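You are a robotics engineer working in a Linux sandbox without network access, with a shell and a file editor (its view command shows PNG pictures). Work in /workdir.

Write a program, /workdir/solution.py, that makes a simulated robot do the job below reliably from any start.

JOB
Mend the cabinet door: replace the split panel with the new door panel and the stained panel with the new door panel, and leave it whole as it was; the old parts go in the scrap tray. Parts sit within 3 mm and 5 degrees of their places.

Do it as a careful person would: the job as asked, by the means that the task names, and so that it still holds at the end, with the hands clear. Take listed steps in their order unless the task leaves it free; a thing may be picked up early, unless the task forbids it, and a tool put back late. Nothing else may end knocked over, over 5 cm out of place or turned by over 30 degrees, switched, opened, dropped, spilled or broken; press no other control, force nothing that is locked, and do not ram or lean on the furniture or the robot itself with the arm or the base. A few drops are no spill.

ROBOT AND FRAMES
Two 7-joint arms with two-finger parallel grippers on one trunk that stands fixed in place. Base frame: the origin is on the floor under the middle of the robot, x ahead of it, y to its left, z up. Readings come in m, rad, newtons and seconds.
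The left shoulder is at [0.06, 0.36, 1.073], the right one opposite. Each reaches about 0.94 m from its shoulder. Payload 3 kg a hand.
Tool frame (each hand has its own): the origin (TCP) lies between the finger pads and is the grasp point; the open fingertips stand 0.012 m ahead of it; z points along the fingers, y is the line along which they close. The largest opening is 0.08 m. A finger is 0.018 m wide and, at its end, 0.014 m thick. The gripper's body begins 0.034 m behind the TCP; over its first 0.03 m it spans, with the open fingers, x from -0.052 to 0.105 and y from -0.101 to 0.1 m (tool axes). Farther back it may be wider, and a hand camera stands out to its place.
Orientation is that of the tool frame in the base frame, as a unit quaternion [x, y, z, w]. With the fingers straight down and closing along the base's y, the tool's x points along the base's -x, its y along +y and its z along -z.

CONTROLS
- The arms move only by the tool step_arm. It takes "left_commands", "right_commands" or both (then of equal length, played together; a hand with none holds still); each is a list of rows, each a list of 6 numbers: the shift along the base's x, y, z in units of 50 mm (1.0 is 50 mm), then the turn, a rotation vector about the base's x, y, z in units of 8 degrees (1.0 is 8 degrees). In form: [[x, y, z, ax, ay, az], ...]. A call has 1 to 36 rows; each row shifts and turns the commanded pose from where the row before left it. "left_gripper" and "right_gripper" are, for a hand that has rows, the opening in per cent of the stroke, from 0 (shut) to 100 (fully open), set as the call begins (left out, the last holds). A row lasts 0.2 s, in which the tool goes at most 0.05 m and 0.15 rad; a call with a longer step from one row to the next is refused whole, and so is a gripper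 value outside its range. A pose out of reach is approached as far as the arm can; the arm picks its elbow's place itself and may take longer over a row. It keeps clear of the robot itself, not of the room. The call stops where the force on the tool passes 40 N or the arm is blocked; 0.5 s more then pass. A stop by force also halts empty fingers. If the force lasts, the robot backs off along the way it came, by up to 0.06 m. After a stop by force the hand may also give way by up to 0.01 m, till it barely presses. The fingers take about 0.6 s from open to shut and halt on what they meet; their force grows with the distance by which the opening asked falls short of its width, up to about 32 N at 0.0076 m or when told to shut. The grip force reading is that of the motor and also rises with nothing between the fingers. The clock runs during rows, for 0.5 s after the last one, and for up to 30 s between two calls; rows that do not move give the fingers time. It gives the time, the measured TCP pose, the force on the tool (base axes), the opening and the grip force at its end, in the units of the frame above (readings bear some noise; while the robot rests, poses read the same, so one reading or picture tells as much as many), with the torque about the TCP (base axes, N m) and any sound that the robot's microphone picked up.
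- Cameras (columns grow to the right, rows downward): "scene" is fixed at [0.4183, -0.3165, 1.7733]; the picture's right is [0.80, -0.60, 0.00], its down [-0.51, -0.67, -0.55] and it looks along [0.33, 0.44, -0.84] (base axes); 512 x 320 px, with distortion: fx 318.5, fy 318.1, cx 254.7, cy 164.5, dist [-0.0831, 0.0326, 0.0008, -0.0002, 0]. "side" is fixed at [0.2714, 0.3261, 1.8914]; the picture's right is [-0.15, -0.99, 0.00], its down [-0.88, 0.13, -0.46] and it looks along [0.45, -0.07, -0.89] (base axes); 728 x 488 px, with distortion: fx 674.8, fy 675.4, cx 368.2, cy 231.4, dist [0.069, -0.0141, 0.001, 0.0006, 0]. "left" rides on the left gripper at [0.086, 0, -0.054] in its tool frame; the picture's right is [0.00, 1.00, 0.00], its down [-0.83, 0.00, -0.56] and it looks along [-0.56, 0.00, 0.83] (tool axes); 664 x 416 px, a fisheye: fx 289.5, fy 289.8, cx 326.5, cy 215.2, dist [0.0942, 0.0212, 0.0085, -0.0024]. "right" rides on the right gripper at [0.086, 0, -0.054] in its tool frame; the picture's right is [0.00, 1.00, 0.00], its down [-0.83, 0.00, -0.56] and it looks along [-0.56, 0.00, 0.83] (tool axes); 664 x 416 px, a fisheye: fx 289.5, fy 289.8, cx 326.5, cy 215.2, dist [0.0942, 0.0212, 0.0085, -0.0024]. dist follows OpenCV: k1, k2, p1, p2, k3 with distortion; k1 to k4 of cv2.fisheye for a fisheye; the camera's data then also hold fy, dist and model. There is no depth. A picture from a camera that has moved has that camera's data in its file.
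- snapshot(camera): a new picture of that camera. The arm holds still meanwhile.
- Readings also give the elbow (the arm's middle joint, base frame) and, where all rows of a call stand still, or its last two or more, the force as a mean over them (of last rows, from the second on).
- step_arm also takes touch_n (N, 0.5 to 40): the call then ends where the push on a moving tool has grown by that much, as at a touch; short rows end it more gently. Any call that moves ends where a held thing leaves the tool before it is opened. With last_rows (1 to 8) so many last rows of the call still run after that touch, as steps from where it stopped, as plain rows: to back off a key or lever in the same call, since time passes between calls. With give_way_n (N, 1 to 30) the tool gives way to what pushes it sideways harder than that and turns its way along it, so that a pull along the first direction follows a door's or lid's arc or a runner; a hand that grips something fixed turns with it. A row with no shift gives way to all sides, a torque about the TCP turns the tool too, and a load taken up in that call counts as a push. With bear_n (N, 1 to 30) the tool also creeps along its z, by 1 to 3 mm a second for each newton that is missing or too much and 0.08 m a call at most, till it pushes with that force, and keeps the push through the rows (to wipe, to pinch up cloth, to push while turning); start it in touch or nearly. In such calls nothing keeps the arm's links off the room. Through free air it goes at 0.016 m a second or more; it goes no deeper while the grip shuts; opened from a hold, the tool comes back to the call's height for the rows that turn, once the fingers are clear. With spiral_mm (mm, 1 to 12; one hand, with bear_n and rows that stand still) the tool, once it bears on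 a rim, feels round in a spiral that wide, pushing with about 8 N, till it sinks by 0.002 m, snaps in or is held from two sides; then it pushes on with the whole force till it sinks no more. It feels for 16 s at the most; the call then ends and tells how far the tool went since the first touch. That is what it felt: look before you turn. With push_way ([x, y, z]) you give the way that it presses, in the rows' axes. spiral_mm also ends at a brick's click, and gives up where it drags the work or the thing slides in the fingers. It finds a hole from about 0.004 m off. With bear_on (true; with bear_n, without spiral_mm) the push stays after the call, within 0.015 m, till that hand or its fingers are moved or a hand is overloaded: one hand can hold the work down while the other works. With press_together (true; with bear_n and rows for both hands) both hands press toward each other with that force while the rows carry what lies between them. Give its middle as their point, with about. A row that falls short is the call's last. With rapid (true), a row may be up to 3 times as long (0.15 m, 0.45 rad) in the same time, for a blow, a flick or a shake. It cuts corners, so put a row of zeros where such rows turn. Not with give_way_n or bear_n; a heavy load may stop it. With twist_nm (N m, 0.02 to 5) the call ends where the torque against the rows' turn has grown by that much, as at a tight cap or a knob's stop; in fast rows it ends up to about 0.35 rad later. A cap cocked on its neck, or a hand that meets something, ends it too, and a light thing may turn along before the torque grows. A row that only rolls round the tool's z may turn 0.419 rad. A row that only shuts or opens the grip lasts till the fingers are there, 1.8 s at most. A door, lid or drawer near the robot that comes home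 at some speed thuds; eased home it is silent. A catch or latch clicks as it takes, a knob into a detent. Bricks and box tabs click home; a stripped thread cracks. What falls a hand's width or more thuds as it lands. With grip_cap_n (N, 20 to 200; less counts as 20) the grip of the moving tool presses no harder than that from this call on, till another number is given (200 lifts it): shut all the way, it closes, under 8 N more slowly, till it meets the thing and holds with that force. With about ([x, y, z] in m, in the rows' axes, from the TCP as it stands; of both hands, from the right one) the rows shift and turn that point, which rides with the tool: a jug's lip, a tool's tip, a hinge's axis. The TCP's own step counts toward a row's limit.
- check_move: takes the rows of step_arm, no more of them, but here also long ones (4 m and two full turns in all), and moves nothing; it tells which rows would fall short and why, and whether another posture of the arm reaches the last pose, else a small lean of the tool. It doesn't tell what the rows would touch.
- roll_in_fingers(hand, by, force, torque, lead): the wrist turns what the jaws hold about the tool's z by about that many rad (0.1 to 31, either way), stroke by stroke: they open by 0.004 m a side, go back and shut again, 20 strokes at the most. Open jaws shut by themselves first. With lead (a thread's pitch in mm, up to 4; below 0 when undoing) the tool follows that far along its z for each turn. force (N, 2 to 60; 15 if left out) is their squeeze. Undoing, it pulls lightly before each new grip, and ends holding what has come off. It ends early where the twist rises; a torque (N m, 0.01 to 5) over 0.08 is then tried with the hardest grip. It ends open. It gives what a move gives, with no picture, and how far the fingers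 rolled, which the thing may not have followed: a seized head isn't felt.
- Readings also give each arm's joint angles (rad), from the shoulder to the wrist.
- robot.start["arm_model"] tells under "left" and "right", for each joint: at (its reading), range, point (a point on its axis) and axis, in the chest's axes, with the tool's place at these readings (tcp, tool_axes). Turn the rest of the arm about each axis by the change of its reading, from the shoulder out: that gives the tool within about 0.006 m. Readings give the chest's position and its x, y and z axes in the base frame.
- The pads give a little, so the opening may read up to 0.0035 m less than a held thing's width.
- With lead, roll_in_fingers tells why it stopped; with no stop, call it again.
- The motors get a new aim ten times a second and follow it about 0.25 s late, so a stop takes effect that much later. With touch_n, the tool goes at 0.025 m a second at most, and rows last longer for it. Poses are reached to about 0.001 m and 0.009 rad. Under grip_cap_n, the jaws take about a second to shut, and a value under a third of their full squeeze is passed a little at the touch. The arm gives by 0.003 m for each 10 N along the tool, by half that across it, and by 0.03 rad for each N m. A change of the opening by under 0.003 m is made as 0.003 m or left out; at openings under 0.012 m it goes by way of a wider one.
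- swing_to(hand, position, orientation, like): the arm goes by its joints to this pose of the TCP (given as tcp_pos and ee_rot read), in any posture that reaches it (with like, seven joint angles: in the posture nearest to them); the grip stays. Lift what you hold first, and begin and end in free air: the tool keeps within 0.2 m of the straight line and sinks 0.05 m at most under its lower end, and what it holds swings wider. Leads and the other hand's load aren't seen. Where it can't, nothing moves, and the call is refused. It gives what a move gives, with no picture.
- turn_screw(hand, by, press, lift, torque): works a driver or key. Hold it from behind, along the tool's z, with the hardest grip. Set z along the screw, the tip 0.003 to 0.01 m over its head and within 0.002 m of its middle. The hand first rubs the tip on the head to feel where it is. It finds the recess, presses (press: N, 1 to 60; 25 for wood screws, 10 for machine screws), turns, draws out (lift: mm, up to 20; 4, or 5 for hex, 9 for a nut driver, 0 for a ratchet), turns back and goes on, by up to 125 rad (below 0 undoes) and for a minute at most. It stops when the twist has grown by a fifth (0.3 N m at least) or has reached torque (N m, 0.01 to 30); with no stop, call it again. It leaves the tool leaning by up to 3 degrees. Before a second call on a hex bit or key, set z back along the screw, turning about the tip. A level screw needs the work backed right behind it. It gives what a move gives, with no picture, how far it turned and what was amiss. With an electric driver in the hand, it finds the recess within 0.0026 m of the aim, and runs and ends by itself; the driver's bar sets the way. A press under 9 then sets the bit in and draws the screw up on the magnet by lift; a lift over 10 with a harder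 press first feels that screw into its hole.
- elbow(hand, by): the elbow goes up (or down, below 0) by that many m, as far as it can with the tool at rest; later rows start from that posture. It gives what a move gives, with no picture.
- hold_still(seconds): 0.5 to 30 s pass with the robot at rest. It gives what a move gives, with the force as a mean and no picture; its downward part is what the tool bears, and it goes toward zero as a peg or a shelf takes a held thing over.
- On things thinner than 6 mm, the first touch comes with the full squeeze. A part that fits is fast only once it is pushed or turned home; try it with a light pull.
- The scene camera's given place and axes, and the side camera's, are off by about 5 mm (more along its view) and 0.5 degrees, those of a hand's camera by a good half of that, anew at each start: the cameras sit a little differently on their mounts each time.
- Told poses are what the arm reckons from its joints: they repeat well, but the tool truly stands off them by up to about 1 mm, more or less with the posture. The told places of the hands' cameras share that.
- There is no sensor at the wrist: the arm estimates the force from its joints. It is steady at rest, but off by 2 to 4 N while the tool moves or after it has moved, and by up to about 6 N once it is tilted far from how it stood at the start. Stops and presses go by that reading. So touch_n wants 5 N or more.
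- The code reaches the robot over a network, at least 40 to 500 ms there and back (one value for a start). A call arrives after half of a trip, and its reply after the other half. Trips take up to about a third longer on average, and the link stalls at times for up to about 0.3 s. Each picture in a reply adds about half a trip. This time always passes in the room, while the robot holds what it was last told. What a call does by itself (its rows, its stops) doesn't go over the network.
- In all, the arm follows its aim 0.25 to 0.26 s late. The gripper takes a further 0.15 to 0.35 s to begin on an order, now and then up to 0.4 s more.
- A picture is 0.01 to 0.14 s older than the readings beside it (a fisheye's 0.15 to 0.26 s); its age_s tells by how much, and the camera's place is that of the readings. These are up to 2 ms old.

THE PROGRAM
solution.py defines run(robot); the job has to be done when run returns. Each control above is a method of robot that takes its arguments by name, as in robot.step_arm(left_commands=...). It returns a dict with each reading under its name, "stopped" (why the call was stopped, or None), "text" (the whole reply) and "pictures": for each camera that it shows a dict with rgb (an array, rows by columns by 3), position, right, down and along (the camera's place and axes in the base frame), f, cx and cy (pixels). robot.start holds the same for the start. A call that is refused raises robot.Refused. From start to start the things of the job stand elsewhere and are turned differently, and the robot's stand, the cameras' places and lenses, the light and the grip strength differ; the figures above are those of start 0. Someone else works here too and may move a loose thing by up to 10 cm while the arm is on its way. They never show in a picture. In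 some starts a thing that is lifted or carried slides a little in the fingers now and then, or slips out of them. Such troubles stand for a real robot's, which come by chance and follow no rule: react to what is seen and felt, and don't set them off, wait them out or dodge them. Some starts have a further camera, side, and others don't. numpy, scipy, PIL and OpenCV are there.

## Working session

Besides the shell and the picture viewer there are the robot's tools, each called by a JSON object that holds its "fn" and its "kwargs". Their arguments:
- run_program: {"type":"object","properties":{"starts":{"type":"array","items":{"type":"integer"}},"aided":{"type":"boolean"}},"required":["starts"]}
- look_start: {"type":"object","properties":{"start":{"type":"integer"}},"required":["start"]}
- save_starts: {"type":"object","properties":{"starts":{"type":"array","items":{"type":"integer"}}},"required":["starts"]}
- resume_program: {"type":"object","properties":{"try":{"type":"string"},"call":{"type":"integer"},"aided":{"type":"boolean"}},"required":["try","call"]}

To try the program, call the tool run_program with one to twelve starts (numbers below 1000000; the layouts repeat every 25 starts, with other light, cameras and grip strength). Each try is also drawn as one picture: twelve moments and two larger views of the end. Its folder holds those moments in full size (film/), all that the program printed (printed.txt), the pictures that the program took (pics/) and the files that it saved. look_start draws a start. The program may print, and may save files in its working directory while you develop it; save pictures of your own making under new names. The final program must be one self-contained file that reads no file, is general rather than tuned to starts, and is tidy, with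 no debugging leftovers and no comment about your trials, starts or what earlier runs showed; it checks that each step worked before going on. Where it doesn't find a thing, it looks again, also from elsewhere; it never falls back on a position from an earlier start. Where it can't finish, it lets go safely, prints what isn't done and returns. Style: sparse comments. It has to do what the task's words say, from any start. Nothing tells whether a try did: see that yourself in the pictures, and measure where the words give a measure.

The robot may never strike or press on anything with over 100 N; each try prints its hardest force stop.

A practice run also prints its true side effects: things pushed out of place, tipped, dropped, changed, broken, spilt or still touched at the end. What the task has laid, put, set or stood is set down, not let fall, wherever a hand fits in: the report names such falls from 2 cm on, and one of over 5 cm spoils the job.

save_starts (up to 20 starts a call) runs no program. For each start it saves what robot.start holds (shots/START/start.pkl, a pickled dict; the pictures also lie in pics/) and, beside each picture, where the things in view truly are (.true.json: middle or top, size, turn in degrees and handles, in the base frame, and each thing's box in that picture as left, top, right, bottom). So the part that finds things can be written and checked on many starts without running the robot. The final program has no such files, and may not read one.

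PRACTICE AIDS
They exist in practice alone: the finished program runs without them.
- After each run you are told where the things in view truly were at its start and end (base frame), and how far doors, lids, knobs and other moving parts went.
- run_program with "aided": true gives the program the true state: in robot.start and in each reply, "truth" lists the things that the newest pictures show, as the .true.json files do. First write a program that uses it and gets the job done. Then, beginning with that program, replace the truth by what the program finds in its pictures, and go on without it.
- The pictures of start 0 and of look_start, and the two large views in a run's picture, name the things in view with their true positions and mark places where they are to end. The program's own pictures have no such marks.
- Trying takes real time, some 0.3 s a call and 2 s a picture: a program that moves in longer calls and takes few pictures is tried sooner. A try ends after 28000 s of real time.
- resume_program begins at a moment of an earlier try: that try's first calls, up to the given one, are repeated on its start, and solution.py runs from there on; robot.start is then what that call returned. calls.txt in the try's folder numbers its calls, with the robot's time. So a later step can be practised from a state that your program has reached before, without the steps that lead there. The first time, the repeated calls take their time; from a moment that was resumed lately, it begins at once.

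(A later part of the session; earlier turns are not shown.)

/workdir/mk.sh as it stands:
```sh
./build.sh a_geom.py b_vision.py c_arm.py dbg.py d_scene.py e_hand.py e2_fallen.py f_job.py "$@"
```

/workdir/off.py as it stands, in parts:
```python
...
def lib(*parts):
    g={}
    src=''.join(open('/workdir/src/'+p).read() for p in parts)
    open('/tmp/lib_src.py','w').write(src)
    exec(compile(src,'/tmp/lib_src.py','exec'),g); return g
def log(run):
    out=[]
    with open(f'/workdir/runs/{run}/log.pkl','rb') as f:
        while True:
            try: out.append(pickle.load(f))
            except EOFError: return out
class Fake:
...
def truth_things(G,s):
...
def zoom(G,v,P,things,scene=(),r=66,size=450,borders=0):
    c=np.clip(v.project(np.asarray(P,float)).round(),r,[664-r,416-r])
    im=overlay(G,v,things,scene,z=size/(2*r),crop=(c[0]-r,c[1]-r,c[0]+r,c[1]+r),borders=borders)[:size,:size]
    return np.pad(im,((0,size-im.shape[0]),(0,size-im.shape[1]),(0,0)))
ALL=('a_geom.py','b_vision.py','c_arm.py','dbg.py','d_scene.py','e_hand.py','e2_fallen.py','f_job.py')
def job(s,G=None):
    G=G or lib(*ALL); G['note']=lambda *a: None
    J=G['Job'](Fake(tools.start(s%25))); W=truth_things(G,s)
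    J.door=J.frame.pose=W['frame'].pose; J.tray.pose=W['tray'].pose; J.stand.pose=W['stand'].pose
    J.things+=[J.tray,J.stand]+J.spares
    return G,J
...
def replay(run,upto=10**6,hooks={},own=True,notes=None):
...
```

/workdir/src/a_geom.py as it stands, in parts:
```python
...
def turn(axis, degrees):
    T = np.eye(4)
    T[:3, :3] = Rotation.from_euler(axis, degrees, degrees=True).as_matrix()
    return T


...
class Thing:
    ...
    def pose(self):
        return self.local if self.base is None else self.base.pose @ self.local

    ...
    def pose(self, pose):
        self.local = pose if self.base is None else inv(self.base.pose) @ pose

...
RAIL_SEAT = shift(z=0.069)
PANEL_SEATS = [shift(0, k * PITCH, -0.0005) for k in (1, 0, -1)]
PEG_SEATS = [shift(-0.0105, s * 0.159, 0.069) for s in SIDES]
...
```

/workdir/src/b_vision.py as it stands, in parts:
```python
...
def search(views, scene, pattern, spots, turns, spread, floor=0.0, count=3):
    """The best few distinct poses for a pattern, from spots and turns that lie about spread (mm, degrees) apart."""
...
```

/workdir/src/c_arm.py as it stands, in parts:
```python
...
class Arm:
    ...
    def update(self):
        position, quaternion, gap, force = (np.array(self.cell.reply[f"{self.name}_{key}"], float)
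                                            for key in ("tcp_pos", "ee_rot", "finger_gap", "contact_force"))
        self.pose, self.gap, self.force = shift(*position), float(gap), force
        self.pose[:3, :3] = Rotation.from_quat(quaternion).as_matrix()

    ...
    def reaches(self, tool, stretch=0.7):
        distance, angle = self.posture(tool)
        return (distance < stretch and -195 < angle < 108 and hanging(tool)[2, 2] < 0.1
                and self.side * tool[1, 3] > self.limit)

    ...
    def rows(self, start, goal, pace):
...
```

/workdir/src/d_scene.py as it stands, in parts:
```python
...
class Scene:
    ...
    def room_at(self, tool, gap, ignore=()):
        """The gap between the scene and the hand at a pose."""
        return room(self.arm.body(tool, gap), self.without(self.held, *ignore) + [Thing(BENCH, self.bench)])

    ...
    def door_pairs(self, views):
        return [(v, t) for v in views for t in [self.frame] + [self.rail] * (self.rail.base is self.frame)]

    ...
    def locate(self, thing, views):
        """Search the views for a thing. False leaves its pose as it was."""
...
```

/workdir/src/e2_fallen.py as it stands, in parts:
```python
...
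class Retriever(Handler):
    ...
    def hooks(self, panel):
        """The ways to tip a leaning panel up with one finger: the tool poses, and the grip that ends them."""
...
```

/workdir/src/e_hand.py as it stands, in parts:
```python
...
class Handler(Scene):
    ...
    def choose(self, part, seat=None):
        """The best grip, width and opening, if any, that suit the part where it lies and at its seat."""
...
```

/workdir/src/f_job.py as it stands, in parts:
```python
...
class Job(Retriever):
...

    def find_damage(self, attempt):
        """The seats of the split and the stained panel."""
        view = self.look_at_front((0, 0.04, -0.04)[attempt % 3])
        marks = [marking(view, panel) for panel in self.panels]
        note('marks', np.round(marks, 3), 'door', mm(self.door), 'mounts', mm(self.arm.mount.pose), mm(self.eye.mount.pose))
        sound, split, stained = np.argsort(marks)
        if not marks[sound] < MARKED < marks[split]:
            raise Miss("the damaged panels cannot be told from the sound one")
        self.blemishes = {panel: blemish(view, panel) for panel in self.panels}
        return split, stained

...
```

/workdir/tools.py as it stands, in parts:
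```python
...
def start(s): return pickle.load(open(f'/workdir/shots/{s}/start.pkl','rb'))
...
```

```bash
cd /workdir && ls; ls ex; du -sh runs; ls runs | sed 's/_start.*//' | uniq -c | tail -45 | awk '{printf "%s(%s) ", $2, $1}'; nproc; cat dr2.sh brief.sh lg.sh exp.py ex.sh
```

```text
__pycache__
bak
brief.sh
build.sh
clean.sh
dr.sh
dr2.sh
events.py
ex
ex.sh
ex_lib.py
exp.py
fk.py
jl.py
kin.py
lg.sh
mk.sh
o.sh
off.py
pics
pics.py
pv.py
runs
shots
solution.py
src
start0
sub.py
sumlog.sh
tools.py
v
brink1.py
common.py
elb1.py
flat1.py
flat10.py
flat11.py
flat12.py
flat13.py
flat2.py
flat3.py
flat4.py
flat5.py
flat6.py
flat7.py
flat8.py
flat9.py
lay.py
low1.py
peg1.py
peg2.py
rec1.py
rec2.py
rec3.py
scoop2.py
slant.py
t122.py
t125.py
unt.py
unt2.py
17G	runs
033(1) 034(1) 035(1) 036(1) 037(1) 038(1) 039(1) 040(1) 041(1) 042(1) 043(1) 044(1) 045(1) 046(8) 047(1) 048(8) 049(1) 050(1) 051(1) 052(1) 053(8) 054(5) 055(4) 057(6) 058(6) 059(6) 060(12) 061(8) 065(10) 066(12) 067(1) 068(12) 069(12) 070(12) 071(1) 072(1) 073(1) 074(1) 075(1) 076(10) 077(12) 078(8) 079(10) 080(12) 081(12) 2
#!/bin/bash
# dr2.sh RUN... : drop/recovery digest with call numbers, repeated lines folded
for r in "$@"; do r=$(basename $r); echo "== $r"; awk '/^#/{n=$1; if($0~/passed its limit/){split($3,a,"<"); print n,"FORCE",$3,$5,$6,$7}; next} /^(DROP|locate|MISS|lane)/&&!/^locate (t|scrap)/{print n,$0}' runs/$r/log.txt | sed 's/  */ /g; s/:[0-9]*//g; s/\.[0-9] / /g; s/\. / /g' | cut -c1-${W:-100} | awk '{k=$2 $3 $4 $5 $6; if(k==p){c++; next} if(c) print "   (+" c " alike)"; c=0; p=k; print} END{if(c) print "   (+" c " alike)"}' | head -${N:-30}; done
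#!/bin/bash
# compact lines per run
for r in "$@"; do echo "== $r $(cat runs/$r/printed.txt | head -3 | cut -c1-120 | tr '\n' ' ')"; awk '/^#/{n=$1; if($0~/passed its limit|held thing/) print "  ",n,"FORCE/LOST",$3; next} /^(MISS|DROP)/{print "  ",n,$0} /^snap/{s=s substr($2,1,1)} /^peg out/{s=s " " $4 " "} /^feed/{f=f " " $3} /^gauge/{if(!g||$2<g)g=$2} /^match (set|tray)/{if(!ms||$3<ms)ms=$3; next} /^match/{if(!m||$3<m)m=$3} /^seated/{if(!se||$2<se)se=$2} /^locate (brown|red|pale)/{print "  ",n,$0} END{print "   pegs",s,"| short",f,"| min gauge",g,"match",m,"set",ms,"seated",se}' runs/$r/log.txt | sed 's/  */ /g' | cut -c1-200; done
#!/bin/bash
# lg.sh RUN [from [to]] : log without plain travels
awk -v a=${2:-0} -v b=${3:-99999} '/^#/{n=substr($1,2)+0} n>=a&&n<=b' runs/$1/log.txt | sed 's/ hardest press of base, trunk or arm so far: [0-9]* N//; s/stopped in row [0-9]* ([a-z]* hand): the force on the tool changed.*/TOUCH/; s/; the commanded.*//; s/:[0-9]*//g; s/<persist//' | awk '!/^#/ || !/travel<go|travel<inspect/ || /stopped|leant|heard/' | sed 's/  */ /g' | cut -c1-170
"exp.py RUN CALL file : solution.py = the library + the belief at that call + the experiment's body(job)"
import sys,subprocess; from off import *
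run,call,f=sys.argv[1],int(sys.argv[2]),sys.argv[3]
S=state(run,call); S['blemishes']=[np.round(b,3).tolist() for b in job_at(run,call)[1].blemishes.values()]; subprocess.run('./mk.sh',shell=True)
open('solution.py','a').write('\nSTATE = %r\n'%S+'''
def run(robot):
    J = Job(robot)
    A=[J.frame,J.rail,*J.pegs,*J.panels,J.tray,J.stand,*J.spares]
    get=lambda i: None if i is None else J.arm if i=='arm' else A[i]
    for t,(l,b) in zip(A,STATE['things']): t.local,t.base=np.array(l),get(b)
    J.door=np.array(STATE['door']); J.held=get(STATE['held']); J.things=[J.things[1]]+[t for t,k in zip(A,STATE['known']) if k]; J.held_gap=STATE['gap']
    for a,m in zip((J.arm,J.eye),STATE['mounts']): a.mount.pose=np.array(m)
    J.blemishes={p:np.array(b,np.float32) for p,b in zip(J.panels,STATE['blemishes'])}
    body(J)
'''+open(f).read())
#!/bin/bash
# ex.sh body.py : library + common + body (body defines run)
./mk.sh; cat ex/common.py "$1" >> solution.py; python3 -m py_compile solution.py
```

```bash
cd /workdir && grep -l "hunt" runs/*/log.txt | while read f; do n=$(grep -c "^locate pale" $f); [ $n -gt 0 ] && echo "$(dirname $f | sed 's#runs/##'):$n"; done | tr '\n' ' '; python3 - <<'E'
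import off
L=off.log('080_start4')
for e in L[::-1]:
    if e.get('truth'): print(e['truth'][:3]); break
E
```

```text
020_start22:2 021_start33:1 030_start36:2 030_start59:1 037_start59:16 038_start36:2 039_start36:2 040_start37:1 047_start37:1 060_start66:1 066_start100:2 066_start96:2 068_start110:6 070_start117:9 071_start117:6 072_start117:1 073_start117:1 [{'name': 'door rail', 'centre': [0.71, 0.24, 0.911], 'size': [0.36, 0.042, 0.021], 'yaw': -90.0, 'tilt': 90, 'foot_top_z': [0.89, 0.932]}, {'name': 'door panel', 'centre': [0.71, 0.341, 0.841], 'size': [0.086, 0.109, 0.012], 'yaw': -90.0, 'tilt': 90, 'foot_top_z': [0.787, 0.896]}, {'name': 'door panel', 'centre': [0.71, 0.24, 0.841], 'size': [0.086, 0.109, 0.012], 'yaw': -90.0, 'tilt': 90, 'foot_top_z': [0.787, 0.896]}]
```

```bash
cd /workdir && df -h . | tail -1; for f in runs/*/log.txt; do n=$(grep -c "^locate pale" $f); [ $n -gt 0 ] && echo "$(dirname $f | sed 's#runs/##'):$n"; done | tr '\n' ' '; ls runs/080_start4 runs/069_start1 | head -20; N=30 ./dr2.sh runs/080_start4 runs/080_start10
```

```text
/dev/vda        252G   19G   64G  23% /
020_start22:2 021_start33:1 030_start36:2 030_start59:1 037_start59:16 038_start36:2 039_start36:2 040_start37:1 046_start0:1 046_start1:1 046_start2:1 046_start3:1 046_start4:1 046_start5:1 046_start6:1 046_start7:1 047_start37:1 048_start0:1 048_start1:1 048_start2:1 048_start4:4 048_start5:1 048_start6:1 048_start7:2 053_start10:6 053_start12:4 053_start14:1 053_start15:1 053_start8:1 053_start9:1 054_start10:2 054_start12:22 054_start13:4 054_start14:3 054_start8:1 058_start10:3 058_start12:2 058_start13:2 058_start14:6 058_start15:2 058_start8:1 059_start10:4 059_start13:17 059_start14:3 059_start16:1 059_start17:2 059_start18:4 060_start66:1 066_start100:2 066_start96:2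 068_start110:6 069_start0:7 069_start1:1 069_start10:1 069_start11:1 069_start2:1 069_start3:1 069_start4:1 069_start5:1 069_start6:7 069_start7:1 069_start8:1 069_start9:1 070_start117:9 071_start117:6 072_start117:1 073_start117:1 076_start12:1 076_start14:2 076_start15:2 076_start16:1 076_start18:2 076_start19:9 076_start20:2 076_start21:4 078_start0:7 078_start1:10 078_start2:1 078_start3:1 078_start5:1 078_start6:2 078_start7:1 079_start10:2 079_start8:4 079_start9:15 080_start0:2 080_start1:2 080_start10:7 080_start19:2 080_start2:4 080_start3:9 080_start4:25 080_start5:3 080_start6:14 080_start7:14 080_start8:1 080_start9:2 runs/069_start1:
calls.txt
film
film.png
log.pkl
log.txt
pics
printed.txt
solution.py

runs/080_start4:
calls.txt
film
film.png
log.pkl
log.txt
pics
printed.txt
solution.py
== 080_start4
#73 DROP scrap the split panel [0.6398, 0.2475, 0.8744] 0.0
#74 MISS scrap a part slipped out of the fingers
#81 locate pale 3 0.46 [ 597 -249 800 84 80 -65.1]
#83 locate pale 4 0.36 [ 597 -245 803 84 80 -65.6]
#85 locate pale 5 0.15 [519 266 787 -1 147 -6.9]
#87 locate pale 6 0.16 [520 267 785 -0 148 0.1]
#89 locate pale 7 0.18 [517 197 786 2 145 9.8]
#91 locate pale 8 0.18 [514 193 775 3 139 10.8]
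#93 locate pale 9 0.18 [518 103 786 0 147 2.3]
#93 MISS waits a part is nowhere to be seen
#127 lane 0.055 True
#130 MISS scrap a part slipped out of the fingers
#137 locate pale 3 0.17 [706 242 947 -14 -5 -10.7]
#139 locate pale 4 0.17 [701 247 949 -11 -9 -3 ]
#141 locate pale 5 0.74 [614 159 769 -42 99 98.1]
#141 MISS waits a fallen panel has to wait till the rail is off the bench
#237 locate pale 3 0.25 [669 7 916 -0 85 29.3]
#239 locate pale 4 0.42 [ 757 -158 809 0 96 11.8]
#241 locate pale 5 0.22 [672 500 796 -12 2 151.3]
#243 locate pale 6 0.19 [668 501 801 -7 2 161.3]
#245 locate pale 7 0 [669 502 800 -7 1 161.3]
#247 locate pale 8 0.38 [ 756 -163 809 3 95 15.9]
#249 locate pale 9 0.28 [ 770 -159 809 -15 93 56 ]
#249 MISS waits a part is nowhere to be seen
#257 locate pale 3 0.72 [611 156 743 -69 69 69.7]
#257 locate drag left 6 6 [ -0 0 -10 0 0 120 ] [611 156 739 0 0 90.1] [566 156 739 0 0 45.1]
#265 locate drag left 3 3 [ -0 0 -10 0 0 0 ] [575 154 739 0 0 63.6] [566 154 739 0 0 33.6]
#271 FORCE move<drag<retrieve [0.5755, 0.1553, 0.7639]
#272 locate drag left 3 3 [ -0 0 -10 0 0 0 ] [575 156 739 0 0 63.8] [566 156 739 0 0 33.8]
#280 locate drag left 2 2 [ -0 0 -10 0 0 0 ] [570 154 739 0 0 54.6] [566 154 739 0 0 39.6]
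== 080_start10
#73 lane 0.055 True
#120 DROP scrap the stained panel [0.6388, 0.2395, 0.8739] 0.0
#121 MISS scrap a part slipped out of the fingers
#128 locate pale 3 0.41 [ 596 -247 804 84 79 -64.4]
#130 locate pale 4 0.25 [ 758 66 890 53 -58 -156.4]
#132 locate pale 5 0.24 [ 589 -235 811 120 49 -103.5]
#134 locate pale 6 0.18 [763 80 890 -37 98 114.2]
#136 locate pale 7 0.28 [ 590 -229 814 97 71 -72 ]
#138 locate pale 8 0.32 [779 -80 808 -28 109 107.7]
#140 locate pale 9 0.31 [781 -65 808 -26 106 114.1]
#140 MISS waits a part is nowhere to be seen
#163 FORCE move<travel<grasp [0.5886, 0.2407, 0.8149]
#166 MISS fit_rail the fingers missed the part
#170 FORCE move<grasp<pick [0.5955, 0.2416, 0.81]
#173 MISS fit_rail the fingers missed the part
   (+6 alike)
#210 MISS waits the fingers missed the part
```

```bash
cd /workdir && mkdir -p ds && cat > mkds.py <<'E'
"dataset of panel hunts: belief + views + truth"
import sys,os,pickle,re; from off import *
def grab(run):
    out={}; cur={}
    def hook(G,J,R,orig,thing,views):
        if thing.solids is G['PANEL']:
            A=[J.frame,J.rail,*J.pegs,*J.panels,J.tray,J.stand,*J.spares]
            if cur.get('views') is not views: cur.update(views=views,n=R.n,pose=thing.pose.copy())
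            ix=lambda b: None if b is None else 'arm' if b in (J.cell.left,J.cell.right) else [i for i,t in enumerate(A) if t is b][0]
            tr=[t for e in R.L[max(0,R.n-8):R.n] for t in (e.get('truth') or [])]
            out[cur['n']]=dict(run=run,n=cur['n'],which=[i for i,t in enumerate(A) if t is thing][0],last=cur['pose'],
              things=[(t.pose.copy(),ix(t.base)) for t in A],known=[t in J.things for t in A],door=J.door.copy(),
              blem=[getattr(J,'blemishes',{}).get(p) for p in J.panels],
              views=[dict(picture=v.picture,mount=v.mount.pose.copy(),hands=[t.pose for t in v.hands],others=[t.pose for t in v.others],gain=v.gain) for v in views],truth=tr)
            r=orig(thing,views); out[cur['n']].update(found=r,pose=thing.pose.copy()); return r
        return orig(thing,views)
    try: replay(run,hooks=dict(locate=hook))
    except BaseException as e: print(run,'err',repr(e)[:80])
    for n,d in out.items():
        if any(b is None for b in d['blem']):
            G=lib(*ALL); L=log(run); v=[v for v in views(G,run,L,True)[1] if any(w.startswith('find_damage') for w in v.where)][-1]
            d['blem']=[G['blemish'](v,G['Thing'](G['PANEL'],d['door']@s)) for s in G['PANEL_SEATS']]
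        pickle.dump(d,open(f'ds/{run}_{n}.pkl','wb'))
    print(run,[(n,len(d['views']),d.get('found')) for n,d in out.items()],flush=True)
for run in sys.argv[1:]: grab(run)
E
R=$(for f in runs/{048,053,054,058,059,060,066,068,069,070,076,078,079,080}*/log.txt; do n=$(grep -c "^locate pale" $f); [ $n -gt 0 ] && echo "$(dirname $f | sed 's#runs/##')"; done); echo $R | wc -w
echo $R | tr ' ' '\n' | tac > /tmp/rl.txt
(OMP_NUM_THREADS=1 OPENBLAS_NUM_THREADS=1 timeout 5000 xargs -a /tmp/rl.txt -n 1 -P 2 python3 mkds.py > /tmp/mkds.log 2>&1 &) ; sleep 420; cat /tmp/mkds.log
```

```text
77
Stopped because the arm did not get where it was sent. Not done: scrap the stained panel, fit the second new panel, put the rail back, put the first peg back, put the second peg back, check the door.
080_start8 []
Stopped because the arm did not get where it was sent. Not done: scrap the split panel.
080_start9 [(83, 3, np.True_), (221, 3, np.True_)]
Stopped because the arm did not get where it was sent. Not done: scrap the stained panel, fit the second new panel, put the rail back, put the first peg back, put the second peg back, check the door.
080_start6 []
Stopped because the arm did not get where it was sent. Not done: scrap the split panel, fit the first new panel, scrap the stained panel, fit the second new panel, put the rail back, put the first peg back, put the second peg back, check the door.
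080_start5 []
Stopped because the arm did not get where it was sent. Not done: scrap the split panel, fit the first new panel, scrap the stained panel, fit the second new panel, put the rail back, put the first peg back, put the second peg back, check the door.
080_start4 []
Stopped because a part is nowhere to be seen. Not done: scrap the stained panel.
080_start7 [(128, 9, np.False_), (263, 9, np.False_)]
080_start2 [(82, 5, np.True_), (231, 3, np.True_)]
```

```bash
cd /workdir && pkill -f mkds.py; rm -f ds/*; python3 - <<'E'
import off,re
L=off.log('080_start4')
for i in range(74,94):
    e=L[i]; print(i+1,e['control'],e['where'][:4],len(e.get('truth') or []))
for t in L[78]['truth']: print(t)
E
```

```text
75 step_arm ['dropping', 'move:647', 'travel:658', 'go:848'] 12
76 snapshot ['dropping', 'look:698', 'look:891', 'shows_in_tray:1710'] 12
77 step_arm ['dropping', 'move:647', 'travel:658', 'go:848'] 11
78 snapshot ['dropping', 'look:698', 'look:891', 'hunt:1006'] 11
79 step_arm ['dropping', 'move:647', 'travel:658', 'go:848'] 11
80 snapshot ['dropping', 'look:698', 'look:891', 'hunt:1006'] 11
81 step_arm ['dropping', 'move:647', 'travel:658', 'go:848'] 11
82 snapshot ['dropping', 'look:698', 'look:891', 'hunt:1006'] 11
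83 step_arm ['dropping', 'move:647', 'travel:658', 'go:848'] 11
84 snapshot ['dropping', 'look:698', 'look:891', 'hunt:1006'] 11
85 step_arm ['dropping', 'move:647', 'travel:658', 'go:848'] 11
86 snapshot ['dropping', 'look:698', 'look:891', 'hunt:1006'] 11
87 step_arm ['dropping', 'move:647', 'travel:658', 'go:848'] 11
88 snapshot ['dropping', 'look:698', 'look:891', 'hunt:1006'] 11
89 step_arm ['dropping', 'move:647', 'travel:658', 'go:848'] 11
90 snapshot ['dropping', 'look:698', 'look:891', 'hunt:1006'] 11
91 step_arm ['dropping', 'move:647', 'travel:658', 'go:848'] 12
92 snapshot ['dropping', 'look:698', 'look:891', 'hunt:1006'] 12
93 step_arm ['dropping', 'move:647', 'travel:658', 'go:848'] 12
94 snapshot ['dropping', 'look:698', 'look:891', 'hunt:1006'] 12
{'name': 'door rail', 'centre': [0.588, 0.241, 0.761], 'size': [0.36, 0.042, 0.021], 'yaw': -90.0, 'tilt': 90, 'foot_top_z': [0.74, 0.782]}
{'name': 'door panel', 'centre': [0.631, 0.537, 0.802], 'size': [0.086, 0.109, 0.012], 'yaw': -119.0, 'tilt': 90, 'foot_top_z': [0.748, 0.857]}
{'name': 'door panel', 'centre': [0.684, 0.509, 0.802], 'size': [0.086, 0.109, 0.012], 'yaw': -119.0, 'tilt': 90, 'foot_top_z': [0.748, 0.857]}
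{'name': 'door panel', 'centre': [0.71, 0.139, 0.841], 'size': [0.086, 0.109, 0.012], 'yaw': -90.0, 'tilt': 90, 'foot_top_z': [0.787, 0.896]}
{'name': 'walnut peg', 'centre': [0.631, 0.317, 0.747], 'size': [0.016, 0.016, 0.04], 'yaw': -90.0, 'tilt': 90, 'foot_top_z': [0.737, 0.757]}
{'name': 'walnut peg', 'centre': [0.612, 0.017, 0.747], 'size': [0.016, 0.016, 0.04], 'yaw': -88.0, 'tilt': 90, 'foot_top_z': [0.737, 0.757]}
{'name': 'split panel', 'centre': [0.64, 0.159, 0.783], 'size': [0.086, 0.109, 0.012], 'yaw': 0.0, 'tilt': 90, 'foot_top_z': [0.74, 0.826]}
{'name': 'stained panel', 'centre': [0.71, 0.24, 0.841], 'size': [0.086, 0.109, 0.012], 'yaw': -90.0, 'tilt': 90, 'foot_top_z': [0.787, 0.896]}
{'name': 'scrap tray inside', 'top': [0.745, -0.09, 0.746], 'size': [0.2, 0.164], 'yaw': -82.0}
{'name': 'panelled door frame', 'centre': [0.71, 0.241, 0.842], 'size': [0.36, 0.18, 0.021], 'yaw': -90.0, 'tilt': 90, 'foot_top_z': [0.752, 0.932]}
{'name': 'scrap tray', 'centre': [0.745, -0.09, 0.757], 'size': [0.216, 0.18, 0.035], 'yaw': -82.0, 'tilt': 0, 'foot_top_z': [0.74, 0.775]}
```

```bash
cd /workdir && cat > mkds.py <<'E'
"dataset of panel hunts from aided logs: scene from truth + views"
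import sys,os,pickle,re; from off import *
G=lib(*ALL)
def grab(run):
    L=log(run); txt=open(f'runs/{run}/log.txt').read().splitlines()
    if not any(e.get('truth') for e in L): return
    n=0; loc={}
    for l in txt:
        if l.startswith('#'): n=int(l.split()[0][1:])
        elif l.startswith('locate pale'): loc[n+1]=(int(l.split()[2]),float(l.split()[3]))
    cell,V=views(G,run,L,True); byn={v.n:v for v in V}
    v0=[v for v in V if any(w.startswith('find_damage') for w in v.where)]
    if not v0: return
    door=[l for l in txt if l.startswith('marks') and 'door' in l][0]; six=np.array(re.search(r'door \[(.*?)\]',door)[1].split(),float)
    D=G['nudge'](np.r_[six[:3]/1000,np.radians(six[3:])])
    blem=[G['blemish'](v0[-1],G['Thing'](G['PANEL'],D@s)) for s in G['PANEL_SEATS']]
    ends=[n for n in loc if loc.get(n+2,(0,))[0]!=loc[n][0]+1]; seen=[]
    for n in ends:
        k=loc[n][0]; vs=[v for v in V if v.n<=n][-k:]
        T={}
        for v in vs:
            for t in v.truth or []: T[(t['name'],*np.round(t.get('centre',t.get('top')),2))]=t
        key=str(sorted(T))
        if key in seen: continue
        seen.append(key)
        pickle.dump(dict(run=run,n=n,door=D,blem=blem,truth=list(T.values()),old=loc[n],start=int(run.split('start')[1]),
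           views=[dict(picture=v.picture,mount=v.mount.pose,gap=v.gap,others=[t.pose for t in v.others]) for v in vs]),open(f'ds/{run}_{n}.pkl','wb'))
    print(run,[(n,loc[n]) for n in ends],flush=True)
for run in sys.argv[1:]:
    try: grab(run)
    except Exception as e: print(run,repr(e))
E
OMP_NUM_THREADS=1 OPENBLAS_NUM_THREADS=1 timeout 560 xargs -a /tmp/rl.txt -n 10 -P 2 python3 mkds.py | cut -c1-150 | tail -5; ls ds | wc -l; du -sh ds
```

```text
058_start10 [(83, (3, 0.9)), (281, (3, 0.94)), (296, (3, 0.87))]
048_start2 [(90, (3, 0.84))]
048_start1 [(77, (3, 0.91))]
054_start8 [(78, (3, 0.92))]
048_start0 [(76, (3, 0.97))]
136
411M	ds
```

```bash
cd /workdir && cat > evds.py <<'E'
import sys,os,pickle,glob,time; from off import *
def load(G,f):
    d=pickle.load(open(f,'rb')); sh,turn,Th=G['shift'],G['turn'],G['Thing']
    J=G['Job'](Fake(tools.start(d['start']%25))); W=truth_things(G,d['start'])
    J.door=J.frame.pose=D=d['door']; J.tray.pose=W['tray'].pose; J.stand.pose=W['stand'].pose
    J.blemishes=dict(zip(J.panels,d['blem']))
    T=d['truth']; g=lambda n:[t for t in T if t['name']==n]
    th=[J.frame,J.jig,J.tray,J.stand]; lost=[]
    for t in g('scrap tray inside')[-1:]: J.tray.pose=sh(t['top'][0],t['top'][1],0.74)@turn('z',t['yaw']+90)
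    for t in g('door rail')[-1:]:
        if t['centre'][2]<0.9: J.rail.base=None; J.rail.pose=sh(*t['centre'])@turn('z',t['yaw']+90)@turn('y',90-t['tilt'])
        if t['centre'][2]>0.7: th.append(J.rail)
    for p,t in zip(J.pegs,g('walnut peg')):
        p.base=None; p.pose=sh(*t['centre'])@turn('z',t['yaw']+90); th.append(p)
    new=[J.panels[2]]+J.spares; done=[]
    for t in g('split panel')[-1:]+g('stained panel')[-1:]+g('door panel'):
        c=np.array(t['centre'])
        if any(np.linalg.norm(c-o)<.008 for o in done) or (t['name']=='door panel' and not new): continue
        done.append(c)
        p=J.panels[0] if t['name']=='split panel' else J.panels[1] if t['name']=='stained panel' else None
        seat=[s for s in G['PANEL_SEATS'] if np.linalg.norm((D@s)[:3,3]-c)<.006]
        inst=abs(c[2]-.802)<.002 and t['tilt']>80 and c[1]>D[1,3]+.2
        intray=(abs(G['carry'](G['inv'](J.tray.pose),c))<(0.06,0.08,0.04)).all()
        if p is None: p=new.pop(0) if seat and new[0] is J.panels[2] else new.pop()
        p.base=None
        if seat: p.pose=D@seat[0]; th.append(p)
        elif inst: p.pose=sh(*c)@turn('z',t['yaw']+90); th.append(p)
        elif intray and p in J.panels: p.pose=sh(*c)@turn('z',t['yaw']+90)@turn('y',90); th.append(p)
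        else: lost.append((p,t))
    J.things=th
    V=[G['View'](v['picture'],Th([],v['mount']),v['gap'],[Th(s,T) for s,T in zip(G['FINGERS']+[G['PALM']],v['others'])]) for v in d['views']]
    return d,J,V,lost
def ev(G,f):
    d,J,V,lost=load(G,f); N=[]; G['note']=lambda *a:N.append(a)
    if len(lost)!=1: return f'{os.path.basename(f)[:-4]:18} lost={len(lost)} old={d["old"]} SKIP'
    p,t=lost[0]; t0=time.time(); p.pose=J.door@G['shift'](-0.06,0,0.02)
    for k in range(3,len(V)+1):
        ok=J.locate(p,V[:k])
        if ok: break
    err=np.linalg.norm(p.pose[:3,3]-t['centre'])*1000
    tag='FLOOR' if t['centre'][2]<.7 and not ok else 'ok' if ok and err<8 else 'WRONG' if ok else 'MISSED'
    c=np.array(t['centre'])-J.door[:3,3]*[1,1,0]
    return f'{os.path.basename(f)[:-4]:18} {t["name"][:5]} {np.round(c*1000).astype(int)} tilt {t["tilt"]} yaw {t["yaw"]:.0f} rail {"on" if J.rail.base else "off"} old={d["old"]} k={k} s={N[-1][3]} err={err if ok else 0:.0f} {time.time()-t0:.0f}s {tag}'
if __name__=='__main__':
    G=lib(*ALL)
    for f in sys.argv[1:]: print(ev(G,f),flush=True)
E
cat > evds.sh <<'E'
#!/bin/bash
# evds.sh OUT files...
o=$1; shift; echo "$@" | tr ' ' '\n' | OMP_NUM_THREADS=1 OPENBLAS_NUM_THREADS=1 xargs -n 6 -P 2 python3 evds.py > $o 2>&1; sort -o $o $o
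E
chmod +x evds.sh; ./evds.sh /tmp/ev0.txt ds/*.pkl; awk '{print $NF}' /tmp/ev0.txt | sort | uniq -c; grep -v " ok$\|SKIP" /tmp/ev0.txt
```

```text
Still running in the background as job /tmp/bash_jobs.1000/74d16ac42676 (pid 22156).
```

```bash
cd /workdir && cat > ds141.py <<'E'
from off import *; import json,glob; from PIL import Image
G=lib(*ALL); G['note']=lambda *a:None
sh,turn,Th=G['shift'],G['turn'],G['Thing']
def pic(n):
    p=json.load(open(f'runs/081_start141/pics/{n:03d}_left.json')); p['rgb']=np.array(Image.open(f'runs/081_start141/pics/{n:03d}_left.png').convert('RGB')); return p
ns=sorted(int(os.path.basename(f)[:3]) for f in glob.glob('runs/081_start141/pics/*_left.png')); print(ns)
G,J=job(141,G); arm=J.arm
oth=G['hand_things'](J.eye.park,0.08)
V=[G['View'](pic(n),arm.mount,0.08,oth) for n in (6,9,11,14,16)]
t=G['fit'](J.door_pairs(V),{J.frame:(8,8,8,0,0,2),arm.mount:G['MOUNT_SPREAD']},J.things,(14,10,6,4,3,2)); print(G['share'](t),G['mm'](J.frame.pose),G['mm'](arm.mount.pose))
D=J.frame.pose; v=G['View'](pic(23),arm.mount,0.08,oth); print([G['marking'](v,p) for p in J.panels])
blem=[G['blemish'](v,p) for p in J.panels]
def T(name,c,yaw=-90,tilt=90): return dict(name=name,centre=c,yaw=yaw,tilt=tilt)
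truth=[T('door rail',[.587,.29,.761]),T('walnut peg',[.63,.41,.747]),T('walnut peg',[.613,.065,.747]),T('door panel',[.71,.188,.841]),T('door panel',[.71,.39,.841]),
 T('door panel',[.667,.588,.802],-92),T('split panel',[.724,-.042,.752],111,0),T('stained panel',[.686,.293,.806],-90,80)]
hv=[n for n in ns if n>=149][:9]; print(hv)
pickle.dump(dict(run='081_start141',n=0,door=D,blem=blem,truth=truth,old=(9,0),start=141,views=[dict(picture=pic(n),mount=arm.mount.pose,gap=.08,others=[t.pose for t in oth]) for n in hv]),open('ds/081_start141_0.pkl','wb'))
E
python3 ds141.py
```

```text
[0, 6, 9, 11, 14, 16, 20, 23, 25, 33, 39, 42, 50, 56, 59, 68, 74, 77, 84, 90, 96, 106, 109, 117, 131, 133, 140, 147, 149, 151, 155, 157, 160, 162, 165, 168, 175, 187, 189, 198, 206, 211, 213, 219, 228, 234, 236, 244, 252, 259, 261, 263, 265, 267, 269, 271, 273, 275]
0.9627439384979303 [709.5 289.8 840.6   0.    0.    0.1] [ 2.7 -2.5 13.6 -0.1  0.1  0.2]
[np.float64(0.07738524393174717), np.float64(0.38764720019226145), np.float64(0.0)]
[149, 151, 155, 157, 160, 162, 165, 168, 175]
```

```bash
cd /workdir && cat /tmp/bash_jobs.1000/74d16ac42676/stdout; grep -c SKIP /tmp/ev0.txt; python3 evds.py ds/081*
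```

```text
      7 FLOOR
     13 MISSED
     12 SKIP
    104 ok
053_start10_130    split [-101  246  749] tilt 172 yaw -177 rail off old=(3, 0.94) k=3 s=0.28 err=0 7s MISSED
053_start10_145    split [-101  321  746] tilt 180 yaw 5 rail off old=(3, 0.95) k=3 s=0.29 err=0 6s MISSED
059_start18_87     split [ -92 -245  783] tilt 90 yaw -9 rail off old=(6, 0.55) k=6 s=0.25 err=0 30s MISSED
069_start0_94      split [ -86 -228  760] tilt 25 yaw 165 rail off old=(9, 0.16) k=9 s=0.22 err=0 73s MISSED
069_start6_96      split [-304  -99    6] tilt 180 yaw 168 rail off old=(9, 0.17) k=9 s=0.18 err=0 71s FLOOR
076_start19_286    split [-295 -630    6] tilt 180 yaw -158 rail on old=(9, 0.2) k=9 s=0.22 err=0 72s FLOOR
076_start20_161    stain [ -91 -108  769] tilt 142 yaw 180 rail off old=(3, 0.91) k=3 s=0.21 err=0 5s MISSED
078_start0_161     door  [ 43 232 804] tilt 67 yaw -72 rail off old=(9, 0.24) k=9 s=0.17 err=0 51s MISSED
078_start1_104     door  [  0 145 975] tilt 90 yaw -91 rail off old=(3, 0.29) k=3 s=0.36 err=0 6s MISSED
078_start1_113     door  [  4 143 975] tilt 87 yaw -91 rail off old=(3, 0.45) k=3 s=0.45 err=0 6s MISSED
078_start1_122     door  [  4 137 974] tilt 87 yaw -92 rail off old=(3, 0.44) k=3 s=0.4 err=0 6s MISSED
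078_start1_143     door  [  0 122 971] tilt 91 yaw -90 rail off old=(9, 0.4) k=9 s=0.27 err=0 75s MISSED
079_start9_165     stain [-471    3    6] tilt 0 yaw -135 rail off old=(9, 0.21) k=9 s=0.23 err=0 45s FLOOR
079_start9_275     stain [-471    3    6] tilt 0 yaw -135 rail on old=(9, 0.21) k=9 s=0.15 err=0 81s FLOOR
080_start10_141    stain [-72   3 794] tilt 90 yaw -90 rail off old=(9, 0.31) k=9 s=0.31 err=0 67s MISSED
080_start3_243     split [-220  100    6] tilt 180 yaw 60 rail on old=(9, 0.25) k=9 s=0.29 err=0 79s FLOOR
080_start4_329     stain [  46 -396  789] tilt 90 yaw 133 rail on old=(6, 0.28) k=6 s=0.25 err=0 32s MISSED
080_start4_94      split [-70 -82 783] tilt 90 yaw 0 rail off old=(9, 0.18) k=9 s=0.19 err=0 74s MISSED
080_start6_137     stain [-916 -112   27] tilt 35 yaw -44 rail off old=(8, 0.47) k=8 s=0.17 err=0 61s FLOOR
080_start6_273     stain [-916 -111   27] tilt 34 yaw -42 rail on old=(9, 0.28) k=9 s=0.28 err=0 74s FLOOR
12
081_start141_0     stain [-23   3 806] tilt 80 yaw -90 rail off old=(9, 0) k=8 s=0.72 err=4 62s ok
```

```bash
cd /workdir && cat > /tmp/t.py <<'E'
import sys; sys.path.insert(0,'/workdir')
from evds import *
G=lib(*ALL); d,J,V,lost=load(G,'ds/081_start141_0.pkl'); G['note']=print
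p=lost[0][0]; p.pose=J.door@G['shift'](-0.06,0,0.02)
print(J.locate(p,V[:8])); J.things.append(p); pickle.dump(p.pose,open('/tmp/p141.pkl','wb'))
t=time.time(); print(any(J.hooks(p)),time.time()-t); print(J.choose(p),time.time()-t); print(G['mm'](G['inv'](J.door)@p.pose))
for g,w in G['PANEL_GRIPS'][::9]:
    T=p.pose@g; print(G['mm'](g@G['inv'](G['ALONG'])),[round(1000*J.room_at(T@G['shift'](z=-z),0.02,[p])) for z in (0,.02,.05)],J.arm.reaches(T))
E
python3 /tmp/t.py; grep " ok$" /tmp/ev0.txt | awk '{print}' | cut -c1-120 | sed 's/old=([^)]*)//' | awk 'NR%2'
```

```text
locate pale 8 0.72 [ 685.4  293.   802.6    0.4 -169.    -0. ]
True
False 0.010063648223876953
None 18.076100826263428
[-24.1   3.2 -38.1   0.   11.    0.2]
[ 0.   0.  27.5  0.   0.   0. ] [-12, -3, 14] True
[ 0.  23.  27.5  0.   0.   0. ] [-16, -9, 2] True
[  0.  -20.   27.5  12.    0.    0. ] [-20, -14, -1] True
[  0.   12.   31.5   0.    0.  180. ] [-12, -5, 11] True
[  0.  -12.   31.5  12.    0.    0. ] [-12, -10, 5] True
[  0.   23.   31.5   0.    0.  180. ] [-16, -9, 1] True
[  0.   12.   31.5  -0.  -18.8 179. ] [-11, -11, 6] True
[ 0.   0.  36.5 12.   0.   0. ] [-13, -5, 14] True
[  0.   12.   36.5   0.    0.  180. ] [-11, 0, 11] True
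[  0.  -23.   31.5  20.    0.    0. ] [-25, -17, -4] True
[  0.   20.   36.5   0.    0.  180. ] [-13, -4, 4] True
[  0.   20.   36.5 -12.    0.   -0. ] [-22, -11, -11] True
[  0.  -23.   36.5  12.    0.    0. ] [-21, -9, -2] True
[  0.   20.   36.5  -0.  -18.8 179. ] [-11, -11, 10] True
[ -0.  -23.   36.5  -0.  -18.8 179. ] [-21, -11, -10] True
[  0.  -23.   42.5   0.    0.    0. ] [-9, 2, 7] True
[  0.  -12.   42.5 -12.    0.   -0. ] [-11, -9, 15] True
[  0.  -20.   42.5  12.    0.    0. ] [-16, -4, 0] True
[ 0.  23.  42.5 12.   0.   0. ] [-7, 4, 9] True
[  0.  -20.   42.5  20.    0.    0. ] [-19, -8, -3] True
[ -0.  -20.   42.5   0.   31.3 177.3] [-13, -8, 14] True
048_start0_76      split [-113   88  778] tilt 147 yaw -67 rail off  k=3 s=0.97 err=1 6s ok
048_start4_104     split [-66 113 774] tilt 36 yaw -90 rail off  k=3 s=0.83 err=2 5s ok
048_start4_90      split [-65 117 775] tilt 37 yaw -90 rail off  k=3 s=0.86 err=2 6s ok
048_start7_76      split [-75 140 771] tilt 32 yaw -91 rail off  k=3 s=0.86 err=2 6s ok
053_start10_105    split [-92 232 749] tilt 172 yaw 176 rail off  k=3 s=0.97 err=1 6s ok
053_start10_75     split [-79  96 767] tilt 151 yaw 179 rail off  k=3 s=0.84 err=2 6s ok
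053_start12_100    split [-82  86 764] tilt 150 yaw -159 rail off  k=3 s=0.86 err=2 6s ok
053_start12_76     split [-80 112 768] tilt 152 yaw 168 rail off  k=3 s=0.87 err=2 7s ok
053_start14_75     split [-82 117 771] tilt 155 yaw -45 rail off  k=3 s=0.95 err=1 5s ok
054_start10_77     split [-50  97 794] tilt 170 yaw 134 rail off  k=3 s=0.94 err=1 6s ok
054_start13_193    split [ -65 -138  777] tilt 149 yaw 135 rail on  k=3 s=0.93 err=1 6s ok
054_start13_79     split [ -64 -138  778] tilt 149 yaw 135 rail off  k=3 s=0.85 err=2 6s ok
054_start14_75     split [-93 109 768] tilt 36 yaw 2 rail off  k=3 s=0.89 err=2 5s ok
058_start10_281    split [-82 150 764] tilt 150 yaw 176 rail on  k=3 s=0.94 err=2 6s ok
058_start10_83     split [-79 157 765] tilt 149 yaw -180 rail off  k=3 s=0.9 err=2 5s ok
058_start12_77     split [-80 144 765] tilt 149 yaw -180 rail off  k=3 s=0.93 err=2 5s ok
058_start13_81     split [-73 -86 766] tilt 146 yaw 169 rail off  k=3 s=0.87 err=2 9s ok
058_start14_326    split [-95 -72 749] tilt 8 yaw -179 rail on  k=3 s=0.9 err=2 6s ok
058_start14_367    split [-139  186  746] tilt 0 yaw 132 rail on  k=3 s=0.96 err=1 6s ok
058_start15_107    split [ 103 -256  770] tilt 24 yaw 135 rail off  k=3 s=0.97 err=1 6s ok
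058_start8_81      split [-105 -147  778] tilt 26 yaw 73 rail off  k=3 s=0.91 err=1 6s ok
059_start10_217    split [-80 109 765] tilt 149 yaw -179 rail on  k=3 s=0.92 err=2 6s ok
059_start10_79     split [-80 109 765] tilt 149 yaw -179 rail off  k=3 s=0.87 err=2 6s ok
059_start13_258    split [ -76 -139  770] tilt 149 yaw 90 rail on  k=3 s=0.86 err=1 6s ok
059_start13_316    split [ -93 -145  764] tilt 156 yaw 90 rail on  k=3 s=0.85 err=2 6s ok
059_start13_378    split [-96 -57 764] tilt 159 yaw 90 rail on  k=3 s=0.94 err=1 6s ok
059_start13_430    split [-96   3 752] tilt 170 yaw 63 rail on  k=3 s=0.89 err=1 6s ok
059_start13_474    split [-119    5  749] tilt 172 yaw 72 rail on  k=3 s=0.87 err=1 5s ok
059_start14_79     split [-52  99 808] tilt 140 yaw 79 rail off  k=4 s=0.91 err=2 12s ok
059_start17_197    split [ -96 -172  767] tilt 145 yaw 148 rail on  k=3 s=0.88 err=4 6s ok
069_start10_81     split [-118 -237  761] tilt 23 yaw 136 rail off  k=3 s=0.97 err=1 6s ok
069_start1_82      split [-66  26 771] tilt 17 yaw 85 rail off  k=3 s=0.81 err=2 6s ok
069_start4_81      split [-103 -213  761] tilt 25 yaw 120 rail off  k=3 s=0.95 err=2 5s ok
069_start7_83      split [ -74 -134  773] tilt 152 yaw -146 rail off  k=3 s=0.91 err=2 6s ok
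069_start9_81      split [ -89 -291  746] tilt 0 yaw 169 rail off  k=3 s=0.91 err=1 6s ok
076_start14_234    split [-100  187  746] tilt 0 yaw 0 rail on  k=3 s=0.89 err=2 6s ok
076_start15_131    stain [-82   1 775] tilt 157 yaw -89 rail off  k=3 s=0.87 err=1 6s ok
076_start16_80     split [  1  88 929] tilt 88 yaw -92 rail off  k=3 s=0.89 err=1 6s ok
076_start18_231    stain [-72   9 755] tilt 167 yaw -91 rail on  k=3 s=0.88 err=2 6s ok
076_start19_81     split [-77  10 771] tilt 158 yaw -2 rail off  k=3 s=0.86 err=2 6s ok
076_start21_136    stain [-98  -1 777] tilt 139 yaw -90 rail off  k=6 s=0.83 err=2 28s ok
078_start6_154     door  [-79 -11 753] tilt 12 yaw -170 rail off  k=3 s=0.83 err=3 5s ok
079_start10_226    split [-104   88  746] tilt 0 yaw -176 rail on  k=3 s=0.91 err=2 4s ok
079_start8_131     stain [-83  -2 776] tilt 157 yaw -89 rail off  k=3 s=0.88 err=3 4s ok
079_start9_81      split [-99  95 776] tilt 141 yaw -89 rail off  k=3 s=0.89 err=3 5s ok
080_start0_81      split [-81 -90 788] tilt 0 yaw -113 rail off  k=3 s=0.92 err=1 7s ok
080_start19_249    stain [-91 -63 753] tilt 170 yaw 62 rail on  k=3 s=0.82 err=2 6s ok
080_start1_82      split [-100 -151  785] tilt 0 yaw 149 rail off  k=3 s=0.95 err=3 6s ok
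080_start2_86      split [-88  42 777] tilt 156 yaw -87 rail off  k=5 s=0.93 err=2 24s ok
080_start3_82      split [ -92 -193  750] tilt 171 yaw -1 rail off  k=3 s=0.88 err=1 6s ok
080_start5_84      split [-65 -16 756] tilt 14 yaw -90 rail off  k=3 s=0.86 err=3 5s ok
080_start9_221     split [-66 -46 766] tilt 20 yaw 173 rail on  k=3 s=0.95 err=2 7s ok
```

```bash
cd /workdir; cp /tmp/ev0.txt ds_base.txt; cat > /tmp/t.py <<'E'
import sys; sys.path.insert(0,'/workdir')
from evds import *
G=lib(*ALL); rows=[]
for f in ['080_start10_141','080_start4_94','069_start0_94','059_start18_87','081_start141_0']:
    d,J,V,lost=load(G,f'ds/{f}.pkl'); c=lost[0][1]['centre']
    rows.append(np.hstack([zoom(G,v,c,[],r=75,size=250) for v in V[:6]]))
cv2.imwrite('/tmp/m.png',np.vstack(rows)[...,::-1])
E
python3 /tmp/t.py
```

```text
(no output)
```

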